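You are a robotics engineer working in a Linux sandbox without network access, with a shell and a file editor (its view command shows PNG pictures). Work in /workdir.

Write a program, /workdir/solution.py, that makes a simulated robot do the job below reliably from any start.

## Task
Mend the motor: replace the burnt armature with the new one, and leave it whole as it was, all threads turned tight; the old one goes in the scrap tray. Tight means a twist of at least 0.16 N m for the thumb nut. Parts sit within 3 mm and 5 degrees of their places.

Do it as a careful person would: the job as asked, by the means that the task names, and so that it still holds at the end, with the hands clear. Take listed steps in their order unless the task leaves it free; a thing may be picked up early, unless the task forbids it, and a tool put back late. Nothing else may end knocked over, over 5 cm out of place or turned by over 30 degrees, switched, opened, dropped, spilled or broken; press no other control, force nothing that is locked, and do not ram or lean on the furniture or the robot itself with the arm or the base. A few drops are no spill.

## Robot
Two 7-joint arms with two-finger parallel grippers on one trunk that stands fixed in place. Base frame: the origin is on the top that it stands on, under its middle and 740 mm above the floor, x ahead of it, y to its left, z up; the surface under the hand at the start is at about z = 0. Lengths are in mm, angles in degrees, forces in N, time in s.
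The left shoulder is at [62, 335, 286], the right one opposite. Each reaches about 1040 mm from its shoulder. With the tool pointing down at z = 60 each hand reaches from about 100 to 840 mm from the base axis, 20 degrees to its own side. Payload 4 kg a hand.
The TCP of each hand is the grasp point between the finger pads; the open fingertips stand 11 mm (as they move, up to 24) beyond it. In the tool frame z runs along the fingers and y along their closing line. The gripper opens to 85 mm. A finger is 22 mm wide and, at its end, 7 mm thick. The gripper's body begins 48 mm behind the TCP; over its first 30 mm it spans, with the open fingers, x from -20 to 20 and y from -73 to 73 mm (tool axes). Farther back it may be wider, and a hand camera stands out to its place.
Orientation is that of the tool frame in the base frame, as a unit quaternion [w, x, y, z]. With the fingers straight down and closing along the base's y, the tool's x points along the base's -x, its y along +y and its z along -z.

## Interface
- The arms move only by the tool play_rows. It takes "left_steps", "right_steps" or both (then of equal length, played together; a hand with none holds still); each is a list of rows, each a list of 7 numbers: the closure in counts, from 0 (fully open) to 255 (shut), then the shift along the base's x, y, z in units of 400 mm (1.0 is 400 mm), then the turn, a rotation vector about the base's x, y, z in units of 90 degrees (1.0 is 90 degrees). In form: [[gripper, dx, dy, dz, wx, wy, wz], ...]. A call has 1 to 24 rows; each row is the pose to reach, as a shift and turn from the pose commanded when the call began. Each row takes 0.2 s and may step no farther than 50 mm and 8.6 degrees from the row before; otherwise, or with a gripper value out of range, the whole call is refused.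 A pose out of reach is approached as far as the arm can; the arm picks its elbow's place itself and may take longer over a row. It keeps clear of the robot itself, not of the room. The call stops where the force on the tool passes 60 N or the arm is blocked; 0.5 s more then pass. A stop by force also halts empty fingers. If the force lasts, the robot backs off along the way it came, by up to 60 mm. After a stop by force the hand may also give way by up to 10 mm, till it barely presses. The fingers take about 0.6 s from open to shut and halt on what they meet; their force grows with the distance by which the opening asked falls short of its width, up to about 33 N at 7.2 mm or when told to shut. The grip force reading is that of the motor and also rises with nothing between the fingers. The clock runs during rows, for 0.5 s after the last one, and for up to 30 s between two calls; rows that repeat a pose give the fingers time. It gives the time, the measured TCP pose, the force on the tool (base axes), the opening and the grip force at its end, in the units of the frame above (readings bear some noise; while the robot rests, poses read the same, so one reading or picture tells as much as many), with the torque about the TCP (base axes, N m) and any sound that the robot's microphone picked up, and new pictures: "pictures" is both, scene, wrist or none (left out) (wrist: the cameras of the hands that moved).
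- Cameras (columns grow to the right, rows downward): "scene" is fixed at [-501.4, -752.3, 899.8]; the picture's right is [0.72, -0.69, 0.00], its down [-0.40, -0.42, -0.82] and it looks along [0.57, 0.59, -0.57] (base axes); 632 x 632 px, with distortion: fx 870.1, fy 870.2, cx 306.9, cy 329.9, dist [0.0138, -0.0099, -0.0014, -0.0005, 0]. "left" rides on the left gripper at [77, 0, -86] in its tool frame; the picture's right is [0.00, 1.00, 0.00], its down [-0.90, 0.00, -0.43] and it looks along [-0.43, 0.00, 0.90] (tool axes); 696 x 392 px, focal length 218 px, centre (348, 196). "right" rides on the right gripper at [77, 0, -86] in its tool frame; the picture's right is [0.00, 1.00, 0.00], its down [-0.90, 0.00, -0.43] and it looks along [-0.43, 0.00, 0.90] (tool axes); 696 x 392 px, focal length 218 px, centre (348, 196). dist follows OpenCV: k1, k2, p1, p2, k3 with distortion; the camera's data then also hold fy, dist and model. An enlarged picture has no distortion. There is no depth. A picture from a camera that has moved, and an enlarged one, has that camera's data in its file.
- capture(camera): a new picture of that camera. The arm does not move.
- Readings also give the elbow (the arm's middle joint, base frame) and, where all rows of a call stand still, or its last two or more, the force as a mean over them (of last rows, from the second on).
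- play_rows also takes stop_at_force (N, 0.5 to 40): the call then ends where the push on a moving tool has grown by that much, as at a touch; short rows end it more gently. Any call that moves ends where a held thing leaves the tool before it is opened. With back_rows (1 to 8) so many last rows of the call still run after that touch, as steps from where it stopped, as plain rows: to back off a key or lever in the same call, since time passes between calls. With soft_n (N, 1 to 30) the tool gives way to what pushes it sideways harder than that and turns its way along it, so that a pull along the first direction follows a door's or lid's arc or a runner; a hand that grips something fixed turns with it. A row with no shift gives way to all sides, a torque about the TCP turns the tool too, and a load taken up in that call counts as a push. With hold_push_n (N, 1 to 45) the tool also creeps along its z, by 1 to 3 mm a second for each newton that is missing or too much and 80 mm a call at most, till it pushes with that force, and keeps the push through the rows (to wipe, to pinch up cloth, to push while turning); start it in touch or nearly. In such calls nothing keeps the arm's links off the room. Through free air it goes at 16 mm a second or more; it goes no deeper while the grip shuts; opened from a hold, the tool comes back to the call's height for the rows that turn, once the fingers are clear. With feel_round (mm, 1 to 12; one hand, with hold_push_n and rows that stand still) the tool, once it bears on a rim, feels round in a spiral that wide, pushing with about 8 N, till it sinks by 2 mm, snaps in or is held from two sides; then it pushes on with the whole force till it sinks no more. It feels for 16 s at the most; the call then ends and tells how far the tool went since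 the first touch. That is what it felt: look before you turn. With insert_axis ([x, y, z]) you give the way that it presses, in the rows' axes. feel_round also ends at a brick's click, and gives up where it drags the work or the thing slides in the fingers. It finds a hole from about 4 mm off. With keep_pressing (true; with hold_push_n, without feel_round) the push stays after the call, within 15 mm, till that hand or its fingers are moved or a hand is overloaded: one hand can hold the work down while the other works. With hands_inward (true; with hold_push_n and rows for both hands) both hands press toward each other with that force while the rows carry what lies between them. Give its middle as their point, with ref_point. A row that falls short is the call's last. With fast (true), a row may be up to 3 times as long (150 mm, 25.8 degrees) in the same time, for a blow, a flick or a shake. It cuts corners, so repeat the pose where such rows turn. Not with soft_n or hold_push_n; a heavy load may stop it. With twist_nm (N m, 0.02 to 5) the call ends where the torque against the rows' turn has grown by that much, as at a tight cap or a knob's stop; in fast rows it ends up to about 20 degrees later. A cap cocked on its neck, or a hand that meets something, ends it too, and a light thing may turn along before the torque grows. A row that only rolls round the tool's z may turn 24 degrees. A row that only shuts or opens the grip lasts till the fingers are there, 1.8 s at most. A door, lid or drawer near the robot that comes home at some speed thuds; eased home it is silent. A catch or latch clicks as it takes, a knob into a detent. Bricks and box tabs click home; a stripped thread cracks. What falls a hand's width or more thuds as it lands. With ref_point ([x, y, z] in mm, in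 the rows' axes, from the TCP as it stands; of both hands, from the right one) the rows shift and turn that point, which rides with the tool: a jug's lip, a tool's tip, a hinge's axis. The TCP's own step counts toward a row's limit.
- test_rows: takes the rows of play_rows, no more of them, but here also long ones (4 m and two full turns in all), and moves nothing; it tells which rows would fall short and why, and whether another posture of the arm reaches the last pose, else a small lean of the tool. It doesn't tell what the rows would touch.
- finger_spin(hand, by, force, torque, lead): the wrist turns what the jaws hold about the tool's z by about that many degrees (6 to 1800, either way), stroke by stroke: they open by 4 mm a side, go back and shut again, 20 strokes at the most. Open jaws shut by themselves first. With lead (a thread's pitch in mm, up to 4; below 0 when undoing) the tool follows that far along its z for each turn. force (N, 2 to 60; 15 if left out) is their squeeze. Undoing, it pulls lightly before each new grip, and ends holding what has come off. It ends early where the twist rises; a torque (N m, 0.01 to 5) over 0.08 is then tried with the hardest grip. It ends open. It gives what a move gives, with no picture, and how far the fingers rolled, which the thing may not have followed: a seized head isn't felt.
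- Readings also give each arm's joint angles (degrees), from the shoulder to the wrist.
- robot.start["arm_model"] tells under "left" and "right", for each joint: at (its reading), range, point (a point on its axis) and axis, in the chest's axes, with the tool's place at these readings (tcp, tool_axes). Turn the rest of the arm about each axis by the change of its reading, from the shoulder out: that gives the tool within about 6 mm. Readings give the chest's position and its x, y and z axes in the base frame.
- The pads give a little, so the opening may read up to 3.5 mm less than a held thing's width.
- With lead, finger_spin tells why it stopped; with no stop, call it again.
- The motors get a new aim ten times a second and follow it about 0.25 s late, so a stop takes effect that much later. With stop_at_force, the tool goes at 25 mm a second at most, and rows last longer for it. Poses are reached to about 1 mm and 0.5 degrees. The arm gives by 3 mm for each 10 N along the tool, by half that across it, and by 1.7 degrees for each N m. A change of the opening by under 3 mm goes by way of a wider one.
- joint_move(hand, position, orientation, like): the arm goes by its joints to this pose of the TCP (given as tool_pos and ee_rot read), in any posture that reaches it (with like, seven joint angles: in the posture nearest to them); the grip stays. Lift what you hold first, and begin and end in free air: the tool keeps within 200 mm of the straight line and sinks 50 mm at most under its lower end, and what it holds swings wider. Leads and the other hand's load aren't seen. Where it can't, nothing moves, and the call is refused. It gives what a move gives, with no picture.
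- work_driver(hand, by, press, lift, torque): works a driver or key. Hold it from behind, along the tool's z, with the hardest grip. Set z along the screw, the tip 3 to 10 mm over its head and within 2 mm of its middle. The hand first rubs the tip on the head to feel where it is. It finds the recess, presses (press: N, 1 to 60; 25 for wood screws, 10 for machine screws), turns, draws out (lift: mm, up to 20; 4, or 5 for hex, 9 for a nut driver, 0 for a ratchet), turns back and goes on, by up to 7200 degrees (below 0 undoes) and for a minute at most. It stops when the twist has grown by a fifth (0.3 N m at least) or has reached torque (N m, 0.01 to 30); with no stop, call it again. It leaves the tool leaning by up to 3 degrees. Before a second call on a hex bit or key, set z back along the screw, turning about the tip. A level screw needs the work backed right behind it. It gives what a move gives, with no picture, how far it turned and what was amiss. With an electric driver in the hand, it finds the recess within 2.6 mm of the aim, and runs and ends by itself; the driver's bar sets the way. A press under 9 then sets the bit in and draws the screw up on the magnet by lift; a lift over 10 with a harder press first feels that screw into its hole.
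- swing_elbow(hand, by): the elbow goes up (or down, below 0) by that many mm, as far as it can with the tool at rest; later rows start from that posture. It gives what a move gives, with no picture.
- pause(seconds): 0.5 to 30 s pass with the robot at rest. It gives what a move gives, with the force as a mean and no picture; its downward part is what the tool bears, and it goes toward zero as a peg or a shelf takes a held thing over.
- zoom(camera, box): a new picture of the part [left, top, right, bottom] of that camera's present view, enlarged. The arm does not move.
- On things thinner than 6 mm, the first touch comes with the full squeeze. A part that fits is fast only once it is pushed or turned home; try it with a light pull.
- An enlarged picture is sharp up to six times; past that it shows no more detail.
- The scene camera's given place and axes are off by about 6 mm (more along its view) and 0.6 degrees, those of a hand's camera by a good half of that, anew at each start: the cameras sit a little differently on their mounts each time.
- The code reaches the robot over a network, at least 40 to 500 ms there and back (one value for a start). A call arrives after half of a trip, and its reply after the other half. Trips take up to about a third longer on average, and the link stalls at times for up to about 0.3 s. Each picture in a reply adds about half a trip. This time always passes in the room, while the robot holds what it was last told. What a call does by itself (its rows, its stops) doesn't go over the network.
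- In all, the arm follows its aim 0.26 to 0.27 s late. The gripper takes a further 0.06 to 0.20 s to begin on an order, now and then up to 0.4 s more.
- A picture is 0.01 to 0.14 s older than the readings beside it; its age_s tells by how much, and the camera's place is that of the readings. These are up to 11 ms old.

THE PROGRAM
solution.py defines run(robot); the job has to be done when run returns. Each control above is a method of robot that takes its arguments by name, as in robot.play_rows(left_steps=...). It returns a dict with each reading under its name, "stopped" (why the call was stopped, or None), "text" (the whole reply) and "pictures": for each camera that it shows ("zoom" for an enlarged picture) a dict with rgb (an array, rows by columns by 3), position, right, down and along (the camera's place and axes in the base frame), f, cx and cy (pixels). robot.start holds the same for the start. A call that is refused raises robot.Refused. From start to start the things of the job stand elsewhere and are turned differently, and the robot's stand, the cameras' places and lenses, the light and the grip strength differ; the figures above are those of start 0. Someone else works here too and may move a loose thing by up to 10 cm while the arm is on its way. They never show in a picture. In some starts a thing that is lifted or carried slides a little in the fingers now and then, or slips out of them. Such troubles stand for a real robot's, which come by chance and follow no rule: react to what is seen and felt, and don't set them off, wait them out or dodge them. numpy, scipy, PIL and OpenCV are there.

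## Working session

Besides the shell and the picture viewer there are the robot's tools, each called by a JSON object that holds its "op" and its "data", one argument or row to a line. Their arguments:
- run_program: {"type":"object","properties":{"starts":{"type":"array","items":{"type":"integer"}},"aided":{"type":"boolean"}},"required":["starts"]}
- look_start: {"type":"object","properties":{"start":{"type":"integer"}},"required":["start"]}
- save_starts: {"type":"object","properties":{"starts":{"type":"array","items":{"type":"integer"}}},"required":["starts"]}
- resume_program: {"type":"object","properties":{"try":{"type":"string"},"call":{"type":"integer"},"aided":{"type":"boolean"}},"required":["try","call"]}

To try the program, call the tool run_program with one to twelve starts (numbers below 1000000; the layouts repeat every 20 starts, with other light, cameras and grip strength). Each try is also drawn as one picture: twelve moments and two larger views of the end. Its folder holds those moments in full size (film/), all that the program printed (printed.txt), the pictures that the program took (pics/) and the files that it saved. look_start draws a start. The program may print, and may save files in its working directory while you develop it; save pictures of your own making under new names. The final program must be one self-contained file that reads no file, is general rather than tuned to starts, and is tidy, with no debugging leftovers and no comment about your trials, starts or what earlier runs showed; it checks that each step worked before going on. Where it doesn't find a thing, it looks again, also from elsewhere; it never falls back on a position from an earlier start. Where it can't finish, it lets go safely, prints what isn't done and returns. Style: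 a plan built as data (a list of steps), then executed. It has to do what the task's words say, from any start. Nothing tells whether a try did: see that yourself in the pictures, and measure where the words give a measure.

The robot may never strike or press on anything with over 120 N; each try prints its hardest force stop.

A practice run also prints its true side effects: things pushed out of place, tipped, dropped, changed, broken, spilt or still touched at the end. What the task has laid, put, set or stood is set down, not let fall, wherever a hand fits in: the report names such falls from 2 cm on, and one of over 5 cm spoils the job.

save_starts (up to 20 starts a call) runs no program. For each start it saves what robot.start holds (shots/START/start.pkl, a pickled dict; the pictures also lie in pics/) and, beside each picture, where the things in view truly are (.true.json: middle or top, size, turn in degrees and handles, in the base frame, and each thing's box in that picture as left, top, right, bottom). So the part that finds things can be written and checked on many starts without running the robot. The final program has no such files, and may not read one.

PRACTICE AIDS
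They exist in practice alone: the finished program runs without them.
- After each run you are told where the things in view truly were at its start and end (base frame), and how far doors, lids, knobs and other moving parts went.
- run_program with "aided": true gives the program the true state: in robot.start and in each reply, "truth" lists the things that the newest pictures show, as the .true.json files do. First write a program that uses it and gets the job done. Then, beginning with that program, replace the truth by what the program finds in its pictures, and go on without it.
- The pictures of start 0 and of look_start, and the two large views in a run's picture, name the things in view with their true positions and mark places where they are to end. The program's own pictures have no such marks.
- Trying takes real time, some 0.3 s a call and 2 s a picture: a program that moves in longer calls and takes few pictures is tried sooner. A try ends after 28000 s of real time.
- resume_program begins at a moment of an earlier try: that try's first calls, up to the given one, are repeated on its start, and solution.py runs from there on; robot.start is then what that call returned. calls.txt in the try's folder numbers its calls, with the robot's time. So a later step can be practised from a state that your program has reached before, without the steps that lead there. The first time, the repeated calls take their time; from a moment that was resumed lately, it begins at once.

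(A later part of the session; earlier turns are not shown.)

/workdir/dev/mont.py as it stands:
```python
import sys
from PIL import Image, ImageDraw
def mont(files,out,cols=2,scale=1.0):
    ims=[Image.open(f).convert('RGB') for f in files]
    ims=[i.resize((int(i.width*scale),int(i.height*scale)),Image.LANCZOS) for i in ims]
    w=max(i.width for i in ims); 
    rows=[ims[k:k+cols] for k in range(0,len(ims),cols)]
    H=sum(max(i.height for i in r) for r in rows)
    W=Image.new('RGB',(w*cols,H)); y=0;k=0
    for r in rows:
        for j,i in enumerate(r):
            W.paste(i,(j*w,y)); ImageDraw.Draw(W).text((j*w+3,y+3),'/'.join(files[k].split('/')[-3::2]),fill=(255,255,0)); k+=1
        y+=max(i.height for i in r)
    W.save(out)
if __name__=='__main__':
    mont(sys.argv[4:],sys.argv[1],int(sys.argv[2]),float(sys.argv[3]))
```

{"op": "run_program", "data": {
  "starts": [20,21,22,23,24,25,26,27,28,29,30,31],
  "aided": true
}}

```text
start 20: the program ran to its end; ended at 51 s after 19 calls; force stops 0; side effects: mr armature is still touched; picture: runs/014_start20/film.png
truly, at the start (base frame, mm): new armature middle [124.0, -171.0, 59.0], turned 141.0 degrees; end bracket middle [200.0, -60.0, 129.0], turned -90.0 degrees; thumb nut middle [200.0, -24.0, 139.0], turned -90.0 degrees; thumb nut middle [200.0, -96.0, 139.0], turned -90.0 degrees; burnt armature middle [200.0, -60.0, 75.0], turned -90.0 degrees; scrap tray top [188.0, 103.0, 4.0], turned 69.0 degrees; motor leaflet middle [511.0, -104.0, 133.0], turned -88.0 degrees; drill motor middle [350.0, 305.0, 53.0], turned 90.0 degrees; wooden armature block middle [210.0, -215.0, 14.0], turned -90.0 degrees
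truly, at the end (base frame, mm): new armature middle [124.0, -170.0, 225.0], turned 143.0 degrees; end bracket middle [200.0, -60.0, 129.0], turned -90.0 degrees; thumb nut middle [200.0, -24.0, 139.0], turned -90.0 degrees; thumb nut middle [200.0, -96.0, 139.0], turned -90.0 degrees; burnt armature middle [200.0, -60.0, 75.0], turned -90.0 degrees; scrap tray top [188.0, 103.0, 4.0], turned 69.0 degrees; wooden armature block middle [210.0, -215.0, 14.0], turned -90.0 degrees; motor leaflet middle [511.0, -104.0, 133.0], turned -88.0 degrees; scrap tray middle [188.0, 103.0, 14.0], turned 69.0 degrees
arm [124.0, -171.0, 59.0] [ 124. -171.   59.]
 t 24.2 pos [122.1, -94.8, 199.2] q [0.001, -0.707, 0.708, 0.0] F [-0.9, 0.2, -0.5] T [0.01, 0.02, -0.01] gap 45.1 gf 0.0 J [64, 25, -24, 98, 12, 59, -3] stop  
grip t 31.3 pos [123.6, -171.2, 113.3] q [-0.001, 0.707, -0.707, 0.001] F [0.26, -0.02, 0.12] T [0.03, -0.05, 0.01] gap 22.7 gf 32.9 J [71, 40, -20, 90, 16, 53, -6] stop  
31.3 22.7 (array([  0.4,   0.2, -54.3]), 0)  
33.4 22.7 (array([ -0.1,  -0.2, -54.4]), 0)  
36.3 22.7 (array([  0.6,   0.2, -54.6]), 0)  
39.3 22.7 (array([ -0.1,  -0.3, -54.6]), 0)  
42.2 22.7 (array([  0.5,  -0.1, -54.1]), 0)  
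45.1 22.7 (array([ -0.3,   0.2, -54.5]), 0)  
48.0 22.7 (array([  0.6,  -0.2, -54.1]), 0)  
50.9 22.7 (array([ -0.2,   0.5, -54. ]), 0)

start 21: the program ran to its end; ended at 55 s after 19 calls; force stops 0; side effects: mr armature is still touched; picture: runs/014_start21/film.png
truly, at the start (base frame, mm): new armature middle [227.0, -288.0, 59.0], turned -142.0 degrees; end bracket middle [200.0, -60.0, 129.0], turned -90.0 degrees; thumb nut middle [200.0, -24.0, 139.0], turned -90.0 degrees; thumb nut middle [200.0, -96.0, 139.0], turned -90.0 degrees; burnt armature middle [200.0, -60.0, 75.0], turned -90.0 degrees; scrap tray top [212.0, 68.0, 4.0], turned -77.0 degrees; motor leaflet middle [522.0, -180.0, 133.0], turned -87.0 degrees; drill motor middle [350.0, 305.0, 53.0], turned 90.0 degrees; scrap tray middle [212.0, 68.0, 14.0], turned -77.0 degrees; planet carrier middle [270.0, 265.0, 28.0], turned 140.0 degrees
truly, at the end (base frame, mm): new armature middle [227.0, -288.0, 226.0], turned -143.0 degrees; end bracket middle [200.0, -60.0, 129.0], turned -90.0 degrees; thumb nut middle [200.0, -24.0, 139.0], turned -90.0 degrees; thumb nut middle [200.0, -96.0, 139.0], turned -90.0 degrees; burnt armature middle [200.0, -60.0, 75.0], turned -90.0 degrees; scrap tray top [212.0, 68.0, 4.0], turned -77.0 degrees; wooden armature block middle [210.0, -215.0, 14.0], turned -90.0 degrees; motor leaflet middle [522.0, -180.0, 133.0], turned -87.0 degrees; scrap tray middle [212.0, 68.0, 14.0], turned -77.0 degrees
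arm [227.0, -288.0, 59.0] [ 227. -288.   59.]
 t 23.9 pos [227.8, -210.5, 201.3] q [-0.001, 0.708, -0.707, -0.001] F [0.2, -0.7, 0.0] T [0.0, -0.03, 0.02] gap 45.2 gf 0.0 J [63, 41, -20, 68, 14, 73, 8] stop  
grip t 31.5 pos [227.0, -288.2, 112.7] q [-0.001, 0.708, -0.707, -0.001] F [-0.19, -0.3, -0.03] T [-0.02, -0.01, -0.03] gap 22.8 gf 43.9 J [68, 56, -18, 54, 15, 72, 7] stop  
31.5 22.8 (array([  0. ,   0.2, -53.7]), 0)  
33.6 22.8 (array([ -0.6,   0.1, -53.3]), 0)  
37.1 22.8 (array([ -0.3,  -0.1, -53.3]), 0)  
40.6 22.8 (array([ -0.1,   0. , -54. ]), 0)  
44.3 22.8 (array([  0.4,   0.4, -53.9]), 0)  
48.0 22.8 (array([ -0.2,   0.8, -53.3]), 0)  
51.5 22.8 (array([ -0.4,   0.5, -53.3]), 0)  
55.0 22.8 (array([  0.1,   0.6, -53.5]), 0)

start 22: the program ran to its end; ended at 58 s after 19 calls; force stops 0; side effects: mr armature is still touched; picture: runs/014_start22/film.png
truly, at the start (base frame, mm): new armature middle [190.0, -197.0, 59.0], turned 88.0 degrees; end bracket middle [200.0, 40.0, 129.0], turned -90.0 degrees; thumb nut middle [200.0, 76.0, 139.0], turned -90.0 degrees; thumb nut middle [200.0, 4.0, 139.0], turned -90.0 degrees; burnt armature middle [200.0, 40.0, 75.0], turned -90.0 degrees; scrap tray top [286.0, 190.0, 4.0], turned -104.0 degrees; motor leaflet middle [535.0, 35.0, 133.0], turned -98.0 degrees; drill motor middle [350.0, 405.0, 53.0], turned 90.0 degrees; planet carrier middle [270.0, 365.0, 28.0], turned 140.0 degrees; scrap tray middle [286.0, 190.0, 14.0], turned -104.0 degrees; thrust washer middle [270.0, 445.0, 27.0], turned 90.0 degrees; wooden parts board middle [270.0, 405.0, 28.0], turned -90.0 degrees; gearbox leaflet middle [549.0, 580.0, 133.0], turned -90.0 degrees; wooden armature block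 middle [210.0, -115.0, 14.0], turned -90.0 degrees; planet carrier middle [190.0, 365.0, 28.0], turned 115.0 degrees; output spindle middle [190.0, 445.0, 43.0], turned 90.0 degrees
truly, at the end (base frame, mm): new armature middle [189.0, -197.0, 227.0], turned 88.0 degrees; end bracket middle [200.0, 40.0, 129.0], turned -90.0 degrees; thumb nut middle [200.0, 76.0, 139.0], turned -90.0 degrees; thumb nut middle [200.0, 4.0, 139.0], turned -90.0 degrees; burnt armature middle [200.0, 40.0, 75.0], turned -90.0 degrees; scrap tray top [286.0, 190.0, 4.0], turned -104.0 degrees; wooden armature block middle [210.0, -115.0, 14.0], turned -90.0 degrees
arm [190.0, -197.0, 59.0] [ 190. -197.   59.]
 t 28.3 pos [188.8, -121.5, 199.8] q [0.0, 0.708, -0.706, -0.002] F [0.3, -0.2, -0.6] T [0.02, -0.01, 0.01] gap 45.2 gf 0.0 J [61, 29, -20, 90, 10, 63, 7] stop  
grip t 36.0 pos [189.7, -197.9, 111.8] q [-0.001, 0.708, -0.706, -0.002] F [0.2, -0.15, 0.07] T [-0.01, -0.03, -0.03] gap 23.1 gf 29.8 J [66, 44, -17, 81, 14, 58, 3] stop  
36.0 23.1 (array([  0.3,   0.9, -52.8]), 0)  
38.3 23.1 (array([ -0.1,   1.2, -52.6]), 0)  
41.5 23.1 (array([  0. ,   1.2, -52.6]), 0)  
44.8 23.1 (array([  0.2,   0.9, -53. ]), 0)  
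47.9 23.1 (array([  0.3,   0.4, -53.3]), 0)  
51.1 23.1 (array([  0.4,   0.8, -53. ]), 0)  
54.2 23.1 (array([  0.6,   1. , -53. ]), 0)  
57.6 23.1 (array([  0.1,   0.9, -53. ]), 0)

start 23: the program ran to its end; ended at 60 s after 19 calls; force stops 0; side effects: mr armature is still touched; picture: runs/014_start23/film.png
truly, at the start (base frame, mm): new armature middle [115.0, -124.0, 59.0], turned -126.0 degrees; end bracket middle [200.0, 40.0, 129.0], turned -90.0 degrees; thumb nut middle [200.0, 76.0, 139.0], turned -90.0 degrees; thumb nut middle [200.0, 4.0, 139.0], turned -90.0 degrees; burnt armature middle [200.0, 40.0, 75.0], turned -90.0 degrees; scrap tray top [223.0, 179.0, 4.0], turned -82.0 degrees; drill motor middle [350.0, 405.0, 53.0], turned 90.0 degrees; gearbox leaflet middle [549.0, 580.0, 133.0], turned -90.0 degrees; motor leaflet middle [528.0, -16.0, 133.0], turned -90.0 degrees; planet carrier middle [270.0, 365.0, 28.0], turned 140.0 degrees; thrust washer middle [270.0, 445.0, 27.0], turned 90.0 degrees; wooden parts board middle [270.0, 405.0, 28.0], turned -90.0 degrees; wooden armature block middle [210.0, -115.0, 14.0], turned -90.0 degrees; output spindle middle [190.0, 445.0, 43.0], turned 90.0 degrees; planet carrier middle [190.0, 365.0, 28.0], turned 115.0 degrees
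truly, at the end (base frame, mm): new armature middle [116.0, -125.0, 228.0], turned -126.0 degrees; end bracket middle [200.0, 40.0, 129.0], turned -90.0 degrees; thumb nut middle [200.0, 76.0, 139.0], turned -90.0 degrees; thumb nut middle [200.0, 4.0, 139.0], turned -90.0 degrees; burnt armature middle [200.0, 40.0, 75.0], turned -90.0 degrees; scrap tray top [223.0, 179.0, 4.0], turned -82.0 degrees; wooden armature block middle [210.0, -115.0, 14.0], turned -90.0 degrees; scrap tray middle [223.0, 179.0, 14.0], turned -82.0 degrees
arm [115.0, -124.0, 59.0] [ 115. -124.   59.]
 t 30.1 pos [111.7, -46.3, 200.1] q [0.001, 0.709, -0.705, -0.003] F [0.0, -0.2, -0.6] T [-0.05, 0.0, -0.01] gap 45.3 gf 0.0 J [62, 19, -26, 107, 9, 56, -2] stop  
grip t 39.0 pos [113.9, -125.5, 111.5] q [0.001, 0.709, -0.705, -0.002] F [0.03, -0.05, 0.01] T [0.0, -0.03, 0.0] gap 22.5 gf 32.5 J [69, 36, -21, 100, 16, 48, -8] stop  
39.0 22.5 (array([  0.1,   1.5, -52.5]), 1)  
41.6 22.5 (array([  0.7,   1.3, -52.5]), 1)  
44.6 22.5 (array([  0.2,   1.3, -52.3]), 1)  
47.7 22.5 (array([  0.7,   1.6, -52.3]), 1)  
50.8 22.5 (array([ -0.2,   1.2, -52.3]), 1)  
54.0 22.5 (array([  0.6,   1.4, -52.2]), 1)  
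56.9 22.5 (array([  0.7,   1.9, -52.7]), 1)  
59.9 22.5 (array([  0.3,   1.1, -52.1]), 1)

start 24: the program ran to its end; ended at 60 s after 19 calls; force stops 0; side effects: mr armature is still touched; picture: runs/014_start24/film.png
truly, at the start (base frame, mm): new armature middle [110.0, -175.0, 59.0], turned -144.0 degrees; end bracket middle [200.0, 40.0, 129.0], turned -90.0 degrees; thumb nut middle [200.0, 76.0, 139.0], turned -90.0 degrees; thumb nut middle [200.0, 4.0, 139.0], turned -90.0 degrees; burnt armature middle [200.0, 40.0, 75.0], turned -90.0 degrees; scrap tray top [289.0, 182.0, 4.0], turned -53.0 degrees; motor leaflet middle [545.0, 77.0, 133.0], turned -97.0 degrees; scrap tray middle [289.0, 182.0, 14.0], turned -53.0 degrees; drill motor middle [350.0, 405.0, 53.0], turned 90.0 degrees; planet carrier middle [270.0, 365.0, 28.0], turned 140.0 degrees; planet carrier middle [190.0, 365.0, 28.0], turned 115.0 degrees; wooden parts board middle [270.0, 405.0, 28.0], turned -90.0 degrees
truly, at the end (base frame, mm): new armature middle [110.0, -174.0, 227.0], turned -145.0 degrees; end bracket middle [200.0, 40.0, 129.0], turned -90.0 degrees; thumb nut middle [200.0, 76.0, 139.0], turned -90.0 degrees; thumb nut middle [200.0, 4.0, 139.0], turned -90.0 degrees; burnt armature middle [200.0, 40.0, 75.0], turned -90.0 degrees; scrap tray top [289.0, 182.0, 4.0], turned -53.0 degrees; wooden armature block middle [94.0, -116.0, 14.0], turned -88.0 degrees
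arm [110.0, -175.0, 59.0] [ 110. -175.   59.]
 t 29.1 pos [109.7, -98.8, 199.5] q [0.0, -0.706, 0.708, -0.002] F [0.4, -0.7, -0.8] T [0.01, -0.02, 0.01] gap 45.2 gf 0.0 J [67, 25, -24, 98, 12, 59, -4] stop  
grip t 37.4 pos [109.5, -175.5, 112.3] q [-0.001, -0.707, 0.707, -0.001] F [0.11, -0.34, 0.15] T [-0.03, 0.05, 0.01] gap 22.8 gf 42.1 J [72, 40, -20, 90, 16, 53, -8] stop  
37.4 22.8 (array([  0.5,   0.5, -53.3]), 0)  
39.8 22.8 (array([  0.2,   0.9, -53.6]), 0)  
43.1 22.8 (array([  0.7,   1. , -52.8]), 0)  
46.5 22.8 (array([ -0.2,   0.7, -52.7]), 0)  
49.7 22.8 (array([  0. ,   0.7, -53.1]), 0)  
53.1 22.8 (array([  0.8,   1. , -53.4]), 0)  
56.3 22.8 (array([  0.3,   0.9, -53.3]), 0)  
59.8 22.2 (array([ -0.4,   0.9, -53.6]), 0)

start 25: the program ran to its end; ended at 52 s after 19 calls; force stops 0; side effects: mr armature is still touched; picture: runs/014_start25/film.png
truly, at the start (base frame, mm): new armature middle [191.0, -181.0, 59.0], turned -5.0 degrees; end bracket middle [200.0, 40.0, 129.0], turned -90.0 degrees; thumb nut middle [200.0, 76.0, 139.0], turned -90.0 degrees; thumb nut middle [200.0, 4.0, 139.0], turned -90.0 degrees; burnt armature middle [200.0, 40.0, 75.0], turned -90.0 degrees; scrap tray top [221.0, 236.0, 4.0], turned -77.0 degrees; drill motor middle [350.0, 405.0, 53.0], turned 90.0 degrees; planet carrier middle [270.0, 365.0, 28.0], turned 140.0 degrees; thrust washer middle [270.0, 445.0, 27.0], turned 90.0 degrees; motor leaflet middle [544.0, 97.0, 133.0], turned -96.0 degrees; wooden parts board middle [270.0, 405.0, 28.0], turned -90.0 degrees; gearbox leaflet middle [549.0, 580.0, 133.0], turned -90.0 degrees; output spindle middle [190.0, 445.0, 43.0], turned 90.0 degrees; planet carrier middle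 [190.0, 365.0, 28.0], turned 115.0 degrees; scrap tray middle [221.0, 236.0, 14.0], turned -77.0 degrees; wooden armature block middle [210.0, -115.0, 14.0], turned -90.0 degrees
truly, at the end (base frame, mm): new armature middle [191.0, -182.0, 226.0], turned -5.0 degrees; end bracket middle [200.0, 40.0, 129.0], turned -90.0 degrees; thumb nut middle [200.0, 76.0, 139.0], turned -90.0 degrees; thumb nut middle [200.0, 4.0, 139.0], turned -90.0 degrees; burnt armature middle [200.0, 40.0, 75.0], turned -90.0 degrees; scrap tray top [221.0, 236.0, 4.0], turned -77.0 degrees; wooden armature block middle [210.0, -115.0, 14.0], turned -90.0 degrees
arm [191.0, -181.0, 59.0] [ 191. -181.   59.]
 t 26.4 pos [191.3, -103.2, 200.4] q [-0.001, 0.708, -0.706, 0.003] F [0.2, 0.1, -1.1] T [0.0, 0.0, -0.01] gap 44.9 gf 0.0 J [58, 27, -22, 94, 11, 61, 6] stop  
grip t 33.0 pos [191.4, -180.6, 113.0] q [-0.001, 0.708, -0.706, 0.002] F [0.02, 0.09, 0.34] T [0.0, 0.0, -0.03] gap 22.9 gf 33.0 J [65, 42, -19, 85, 16, 55, 2] stop  
33.0 22.9 (array([ -0.4,  -0.4, -54. ]), 0)  
35.8 22.9 (array([ -0.1,   0.1, -53.1]), 0)  
38.4 22.9 (array([ -0.7,   0.2, -53.2]), 1)  
41.2 22.9 (array([ -0.1,  -0.6, -53.9]), 1)  
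43.8 22.9 (array([  0.3,  -0.2, -54.3]), 1)  
46.5 22.9 (array([  0.1,  -0.6, -53.8]), 1)  
49.2 22.9 (array([ -0.6,  -0.7, -53.1]), 1)  
51.9 22.9 (array([ -0.4,  -0.3, -53.6]), 0)

start 26: the program ran to its end; ended at 53 s after 19 calls; force stops 0; side effects: mr armature is still touched; picture: runs/014_start26/film.png
truly, at the start (base frame, mm): new armature middle [237.0, -160.0, 59.0], turned 71.0 degrees; end bracket middle [200.0, 90.0, 129.0], turned -90.0 degrees; thumb nut middle [200.0, 126.0, 139.0], turned -90.0 degrees; thumb nut middle [200.0, 54.0, 139.0], turned -90.0 degrees; burnt armature middle [200.0, 90.0, 75.0], turned -90.0 degrees; scrap tray top [230.0, 264.0, 4.0], turned -61.0 degrees; motor leaflet middle [495.0, -24.0, 133.0], turned -106.0 degrees; drill motor middle [350.0, 455.0, 53.0], turned 90.0 degrees; wooden armature block middle [210.0, -65.0, 14.0], turned -90.0 degrees; gearbox leaflet middle [548.0, 630.0, 133.0], turned -90.0 degrees; thrust washer middle [270.0, 495.0, 27.0], turned 90.0 degrees; planet carrier middle [270.0, 415.0, 28.0], turned 140.0 degrees; wooden parts board middle [270.0, 455.0, 28.0], turned -90.0 degrees; planet carrier middle [190.0, 415.0, 28.0], turned 115.0 degrees; scrap tray middle [230.0, 264.0, 14.0], turned -61.0 degrees
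truly, at the end (base frame, mm): new armature middle [237.0, -160.0, 227.0], turned 71.0 degrees; end bracket middle [200.0, 90.0, 129.0], turned -90.0 degrees; thumb nut middle [200.0, 126.0, 139.0], turned -90.0 degrees; thumb nut middle [200.0, 54.0, 139.0], turned -90.0 degrees; burnt armature middle [200.0, 90.0, 75.0], turned -90.0 degrees; scrap tray top [230.0, 264.0, 4.0], turned -61.0 degrees; wooden armature block middle [210.0, -65.0, 14.0], turned -90.0 degrees; motor leaflet middle [495.0, -24.0, 133.0], turned -106.0 degrees
arm [237.0, -160.0, 59.0] [ 237. -160.   59.]
 t 24.8 pos [235.7, -83.2, 199.1] q [0.001, -0.706, 0.708, 0.001] F [-0.6, -0.8, -0.8] T [0.02, -0.09, 0.01] gap 45.3 gf 0.0 J [57, 26, -14, 95, 7, 60, 17] stop  
grip t 32.8 pos [237.2, -160.5, 110.9] q [-0.001, -0.707, 0.707, -0.001] F [-0.09, 0.02, 0.2] T [0.0, -0.04, -0.04] gap 23.0 gf 37.7 J [63, 40, -11, 87, 9, 53, 13] stop  
32.8 23.0 (array([ -0.2,   0.5, -51.9]), 0)  
35.2 23.0 (array([  0.2,   0.6, -52.2]), 0)  
38.0 23.0 (array([ -0.4,   0.3, -51.8]), 0)  
41.0 23.0 (array([  0.3,   0.7, -52. ]), 0)  
43.8 23.0 (array([ -0.3,   0.1, -51.2]), 0)  
46.7 23.0 (array([ -0.1,   0.8, -52.2]), 0)  
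49.5 23.0 (array([  0.2,   1. , -52. ]), 0)  
52.3 23.0 (array([  0.2,   0.6, -51.8]), 0)

start 27: the program ran to its end; ended at 55 s after 19 calls; force stops 0; side effects: mr armature is still touched; picture: runs/014_start27/film.png
truly, at the start (base frame, mm): new armature middle [296.0, -142.0, 59.0], turned -45.0 degrees; end bracket middle [200.0, 40.0, 129.0], turned -90.0 degrees; thumb nut middle [200.0, 76.0, 139.0], turned -90.0 degrees; thumb nut middle [200.0, 4.0, 139.0], turned -90.0 degrees; burnt armature middle [200.0, 40.0, 75.0], turned -90.0 degrees; scrap tray top [225.0, 220.0, 4.0], turned -89.0 degrees; motor leaflet middle [552.0, 56.0, 133.0], turned -87.0 degrees; wooden armature block middle [210.0, -115.0, 14.0], turned -90.0 degrees; drill motor middle [350.0, 405.0, 53.0], turned 90.0 degrees; scrap tray middle [225.0, 220.0, 14.0], turned -89.0 degrees; planet carrier middle [270.0, 365.0, 28.0], turned 140.0 degrees; planet carrier middle [190.0, 365.0, 28.0], turned 115.0 degrees
truly, at the end (base frame, mm): new armature middle [295.0, -142.0, 226.0], turned -45.0 degrees; end bracket middle [200.0, 40.0, 129.0], turned -90.0 degrees; thumb nut middle [200.0, 76.0, 139.0], turned -90.0 degrees; thumb nut middle [200.0, 4.0, 139.0], turned -90.0 degrees; burnt armature middle [200.0, 40.0, 75.0], turned -90.0 degrees; scrap tray top [225.0, 220.0, 4.0], turned -89.0 degrees; wooden armature block middle [210.0, -115.0, 14.0], turned -90.0 degrees; motor leaflet middle [552.0, 56.0, 133.0], turned -87.0 degrees
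arm [296.0, -142.0, 59.0] [ 296. -142.   59.]
 t 28.2 pos [296.1, -64.3, 201.7] q [-0.002, 0.707, -0.707, -0.004] F [-0.7, 0.2, 0.1] T [0.02, -0.01, -0.01] gap 45.1 gf 0.0 J [46, 28, -19, 92, 10, 62, 22] stop  
grip t 36.3 pos [297.1, -142.6, 112.1] q [0.0, 0.708, -0.706, -0.003] F [-0.06, -0.22, 0.26] T [-0.01, 0.03, 0.0] gap 22.8 gf 41.3 J [54, 42, -17, 84, 14, 56, 16] stop  
36.3 22.8 (array([ -0.1,   0.6, -53.1]), 1)  
38.7 22.8 (array([ -0.7,   0.7, -52.6]), 1)  
41.3 22.8 (array([ -1.1,   0.6, -52.7]), 1)  
43.9 22.8 (array([ -0.8,   1.1, -52.4]), 1)  
46.5 22.8 (array([ -0.8,   1.2, -52.6]), 1)  
49.2 22.8 (array([ -0.2,   0.3, -53.7]), 1)  
51.7 22.8 (array([ -0.6,   1.2, -53. ]), 1)  
54.3 22.8 (array([ -0.6,   0.5, -53.3]), 1)

start 28: the program ran to its end; ended at 50 s after 19 calls; force stops 0; side effects: mr armature is still touched; picture: runs/014_start28/film.png
truly, at the start (base frame, mm): new armature middle [136.0, -11.0, 59.0], turned 57.0 degrees; end bracket middle [200.0, -10.0, 129.0], turned -90.0 degrees; thumb nut middle [200.0, 26.0, 139.0], turned -90.0 degrees; thumb nut middle [200.0, -46.0, 139.0], turned -90.0 degrees; burnt armature middle [200.0, -10.0, 75.0], turned -90.0 degrees; scrap tray top [213.0, 165.0, 4.0], turned -82.0 degrees; motor leaflet middle [542.0, -18.0, 133.0], turned -83.0 degrees; drill motor middle [350.0, 355.0, 53.0], turned 90.0 degrees; wooden armature block middle [210.0, -165.0, 14.0], turned -90.0 degrees; planet carrier middle [270.0, 315.0, 28.0], turned 140.0 degrees; scrap tray middle [213.0, 165.0, 14.0], turned -82.0 degrees; planet carrier middle [190.0, 315.0, 28.0], turned 115.0 degrees
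truly, at the end (base frame, mm): new armature middle [137.0, -11.0, 227.0], turned 57.0 degrees; end bracket middle [200.0, -10.0, 129.0], turned -90.0 degrees; thumb nut middle [200.0, 26.0, 139.0], turned -90.0 degrees; thumb nut middle [200.0, -46.0, 139.0], turned -90.0 degrees; burnt armature middle [200.0, -10.0, 75.0], turned -90.0 degrees; scrap tray top [213.0, 165.0, 4.0], turned -82.0 degrees; wooden armature block middle [210.0, -165.0, 14.0], turned -90.0 degrees; scrap tray middle [213.0, 165.0, 14.0], turned -82.0 degrees; planet carrier middle [190.0, 315.0, 28.0], turned 115.0 degrees; planet carrier middle [270.0, 315.0, 28.0], turned 140.0 degrees; motor leaflet middle [542.0, -18.0, 133.0], turned -83.0 degrees
arm [136.0, -11.0, 59.0] [136. -11.  59.]
 t 28.0 pos [139.2, 68.1, 202.9] q [0.002, -0.707, 0.708, 0.0] F [-0.1, 0.6, -0.4] T [-0.02, -0.04, 0.0] gap 45.3 gf 0.0 J [50, 5, -25, 124, 3, 52, 14] stop  
grip t 35.5 pos [136.1, -10.3, 111.4] q [0.001, -0.707, 0.707, 0.0] F [0.27, -0.57, 0.28] T [-0.1, -0.09, -0.01] gap 22.4 gf 37.5 J [60, 25, -22, 120, 15, 38, -3] stop  
35.5 22.4 (array([ -0.1,  -0.7, -52.4]), 0)  
37.8 22.4 (array([  0.3,  -0.8, -52.5]), 0)  
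39.8 22.4 (array([ -0.4,  -0.4, -52.8]), 0)  
41.9 22.4 (array([ -0.6,  -0.1, -52. ]), 1)  
44.0 22.4 (array([ -0.6,  -0.7, -52.5]), 0)  
46.1 22.4 (array([  0. ,  -0.5, -52.2]), 1)  
48.2 22.4 (array([  0. ,  -0.1, -51.9]), 0)  
50.2 22.4 (array([ -0.1,  -0.1, -52.6]), 1)

start 29: the program ran to its end; ended at 54 s after 19 calls; force stops 0; side effects: mr armature is still touched; picture: runs/014_start29/film.png
truly, at the start (base frame, mm): new armature middle [272.0, -138.0, 59.0], turned -86.0 degrees; end bracket middle [200.0, -60.0, 129.0], turned -90.0 degrees; thumb nut middle [200.0, -24.0, 139.0], turned -90.0 degrees; thumb nut middle [200.0, -96.0, 139.0], turned -90.0 degrees; burnt armature middle [200.0, -60.0, 75.0], turned -90.0 degrees; scrap tray top [210.0, 120.0, 4.0], turned -115.0 degrees; motor leaflet middle [470.0, -173.0, 133.0], turned -89.0 degrees; wooden armature block middle [210.0, -215.0, 14.0], turned -90.0 degrees; drill motor middle [350.0, 305.0, 53.0], turned 90.0 degrees
truly, at the end (base frame, mm): new armature middle [272.0, -139.0, 228.0], turned -86.0 degrees; end bracket middle [200.0, -60.0, 129.0], turned -90.0 degrees; thumb nut middle [200.0, -24.0, 139.0], turned -90.0 degrees; thumb nut middle [200.0, -96.0, 139.0], turned -90.0 degrees; burnt armature middle [200.0, -60.0, 75.0], turned -90.0 degrees; scrap tray top [210.0, 120.0, 4.0], turned -115.0 degrees; motor leaflet middle [470.0, -173.0, 133.0], turned -89.0 degrees; wooden armature block middle [210.0, -215.0, 14.0], turned -90.0 degrees; scrap tray middle [210.0, 120.0, 14.0], turned -115.0 degrees
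arm [272.0, -138.0, 59.0] [ 272. -138.   59.]
 t 27.0 pos [273.8, -63.3, 199.2] q [0.002, -0.707, 0.707, 0.003] F [0.8, 0.8, -0.9] T [-0.01, -0.03, -0.02] gap 45.1 gf 0.1 J [48, 27, -20, 94, 10, 61, 19] stop  
grip t 34.4 pos [271.2, -137.4, 112.1] q [-0.001, 0.708, -0.707, -0.002] F [0.19, 0.17, -0.01] T [-0.05, -0.02, 0.0] gap 22.9 gf 33.3 J [56, 40, -16, 88, 13, 54, 14] stop  
34.4 22.9 (array([ -0.2,  -0.6, -53.1]), 1)  
36.7 22.9 (array([  0.3,  -0.4, -53.3]), 0)  
39.2 22.9 (array([  0.5,  -0.5, -53.5]), 1)  
41.8 22.9 (array([  0.9,  -0.2, -52.6]), 1)  
44.3 22.9 (array([  0.2,  -1. , -53.6]), 1)  
46.8 22.9 (array([  0.9,  -1.1, -53.4]), 1)  
50.1 22.9 (array([  0.3,  -0.3, -53. ]), 1)  
53.4 22.9 (array([  0.8,  -0.3, -52.9]), 1)

start 30: the program ran to its end; ended at 49 s after 19 calls; force stops 0; side effects: mr armature is still touched; picture: runs/014_start30/film.png
truly, at the start (base frame, mm): new armature middle [264.0, -124.0, 59.0], turned 1.0 degrees; end bracket middle [200.0, -60.0, 129.0], turned -90.0 degrees; thumb nut middle [200.0, -24.0, 139.0], turned -90.0 degrees; thumb nut middle [200.0, -96.0, 139.0], turned -90.0 degrees; burnt armature middle [200.0, -60.0, 75.0], turned -90.0 degrees; motor leaflet middle [490.0, -88.0, 133.0], turned -102.0 degrees; drill motor middle [350.0, 305.0, 53.0], turned 90.0 degrees; planet carrier middle [270.0, 265.0, 28.0], turned 140.0 degrees; scrap tray middle [226.0, 106.0, 14.0], turned -81.0 degrees; wooden parts board middle [270.0, 305.0, 28.0], turned -90.0 degrees; thrust washer middle [270.0, 345.0, 27.0], turned 90.0 degrees; planet carrier middle [190.0, 265.0, 28.0], turned 115.0 degrees; wooden armature block middle [210.0, -215.0, 14.0], turned -90.0 degrees; gearbox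 leaflet middle [549.0, 480.0, 133.0], turned -90.0 degrees
truly, at the end (base frame, mm): new armature middle [264.0, -126.0, 227.0], turned 1.0 degrees; end bracket middle [200.0, -60.0, 129.0], turned -90.0 degrees; thumb nut middle [200.0, -24.0, 139.0], turned -90.0 degrees; thumb nut middle [200.0, -96.0, 139.0], turned -90.0 degrees; burnt armature middle [200.0, -60.0, 75.0], turned -90.0 degrees; scrap tray top [226.0, 106.0, 4.0], turned -81.0 degrees; wooden armature block middle [210.0, -215.0, 14.0], turned -90.0 degrees; motor leaflet middle [490.0, -88.0, 133.0], turned -102.0 degrees; scrap tray middle [226.0, 106.0, 14.0], turned -81.0 degrees
arm [264.0, -124.0, 59.0] [ 264. -124.   59.]
 t 26.5 pos [265.4, -45.8, 199.4] q [0.001, -0.706, 0.708, -0.001] F [0.1, 0.2, 0.7] T [0.01, 0.0, 0.01] gap 44.9 gf 0.0 J [42, 25, -27, 99, 13, 59, 16] stop  
grip t 33.3 pos [265.9, -123.9, 111.6] q [0.0, -0.706, 0.708, 0.0] F [-0.29, -0.19, 0.07] T [-0.01, 0.08, 0.02] gap 23.3 gf 42.4 J [51, 40, -24, 91, 19, 53, 9] stop  
33.3 23.3 (array([ -0.9,  -0.1, -52.6]), 1)  
35.4 23.3 (array([ -1. ,  -0.1, -52.1]), 1)  
37.5 23.3 (array([ -0.4,  -0.2, -52.7]), 1)  
39.6 23.3 (array([ -1. ,  -0.3, -53. ]), 1)  
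41.7 23.3 (array([ -0.7,   0.4, -52.5]), 1)  
43.9 23.3 (array([ -0.5,   0.2, -52.1]), 1)  
46.2 22.9 (array([ -0.6,   0. , -52.7]), 1)  
48.5 22.9 (array([ -0.2,  -0.2, -52. ]), 1)

start 31: the program ran to its end; ended at 48 s after 19 calls; force stops 0; side effects: mr armature is still touched; picture: runs/014_start31/film.png
truly, at the start (base frame, mm): new armature middle [142.0, -79.0, 59.0], turned -144.0 degrees; end bracket middle [200.0, -60.0, 129.0], turned -90.0 degrees; thumb nut middle [200.0, -24.0, 139.0], turned -90.0 degrees; thumb nut middle [200.0, -96.0, 139.0], turned -90.0 degrees; burnt armature middle [200.0, -60.0, 75.0], turned -90.0 degrees; scrap tray top [132.0, 119.0, 4.0], turned -75.0 degrees; motor leaflet middle [481.0, -169.0, 133.0], turned -79.0 degrees; wooden armature block middle [210.0, -215.0, 14.0], turned -90.0 degrees; drill motor middle [350.0, 305.0, 53.0], turned 90.0 degrees; planet carrier middle [270.0, 265.0, 28.0], turned 140.0 degrees
truly, at the end (base frame, mm): new armature middle [144.0, -76.0, 217.0], turned -144.0 degrees; end bracket middle [200.0, -60.0, 129.0], turned -90.0 degrees; thumb nut middle [200.0, -24.0, 139.0], turned -90.0 degrees; thumb nut middle [200.0, -96.0, 139.0], turned -90.0 degrees; burnt armature middle [200.0, -60.0, 75.0], turned -90.0 degrees; scrap tray top [132.0, 119.0, 4.0], turned -75.0 degrees; wooden armature block middle [210.0, -215.0, 14.0], turned -90.0 degrees; motor leaflet middle [481.0, -169.0, 133.0], turned -79.0 degrees; scrap tray middle [132.0, 119.0, 14.0], turned -75.0 degrees; planet carrier middle [190.0, 265.0, 28.0], turned 115.0 degrees; planet carrier middle [270.0, 265.0, 28.0], turned 140.0 degrees
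arm [142.0, -79.0, 59.0] [142. -79.  59.]
 t 26.6 pos [141.2, -1.2, 201.1] q [0.004, -0.707, 0.708, -0.001] F [0.2, 0.6, 0.4] T [0.01, -0.02, 0.02] gap 45.4 gf 0.0 J [56, 14, -24, 114, 8, 54, 6] stop  
grip t 33.2 pos [140.1, -79.7, 121.8] q [0.004, -0.707, 0.707, 0.0] F [-0.47, 0.19, 0.48] T [0.02, 0.0, 0.01] gap 22.7 gf 29.7 J [64, 30, -21, 107, 15, 46, -3] stop  
33.2 22.7 (array([  0.9,   0.7, -62.8]), 1)  
35.2 22.7 (array([  1.2,   0.5, -62.8]), 1)  
37.4 22.7 (array([  0.3,   1.1, -62.4]), 1)  
39.4 22.7 (array([  1. ,  -0.1, -63. ]), 1)  
41.4 22.7 (array([  1.3,   1. , -62.5]), 1)  
43.5 22.7 (array([  0.7,   0.5, -62.6]), 1)  
45.5 22.7 (array([  0.8,   1.2, -62.4]), 1)  
47.6 22.7 (array([  0.7,   0. , -62.4]), 1)
```

```bash
cd /workdir
ls runs/014_start20 runs/014_start20/pics | tr '\n' ' '; python3 dev/mont.py /tmp/a.png 3 0.9 $(for s in 20 23 26 28 29 31; do ls runs/014_start$s/pics/*_left.png | sed -n 2p;  ls runs/014_start$s/pics/*_right.png | sed -n 2p; ls runs/014_start$s/pics/*zoom.png; done)
```

```text
runs/014_start20: calls.txt film film.png pics printed.txt solution.py survey_left.pkl survey_right.pkl  runs/014_start20/pics: 000_left.json 000_left.png 000_right.json 000_right.png 000_scene.json 000_scene.png 005_left.json 005_left.png 006_right.json 006_right.png 010_left.json 010_left.png 011_zoom.json 011_zoom.png 012_left.json 012_left.png 016_left.json 016_left.png 017_left.json 017_left.png 018_left.json 018_left.png 020_left.json 020_left.png 021_left.json 021_left.png 023_left.json 023_left.png 024_left.json 024_left.png 026_left.json 026_left.png 
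```

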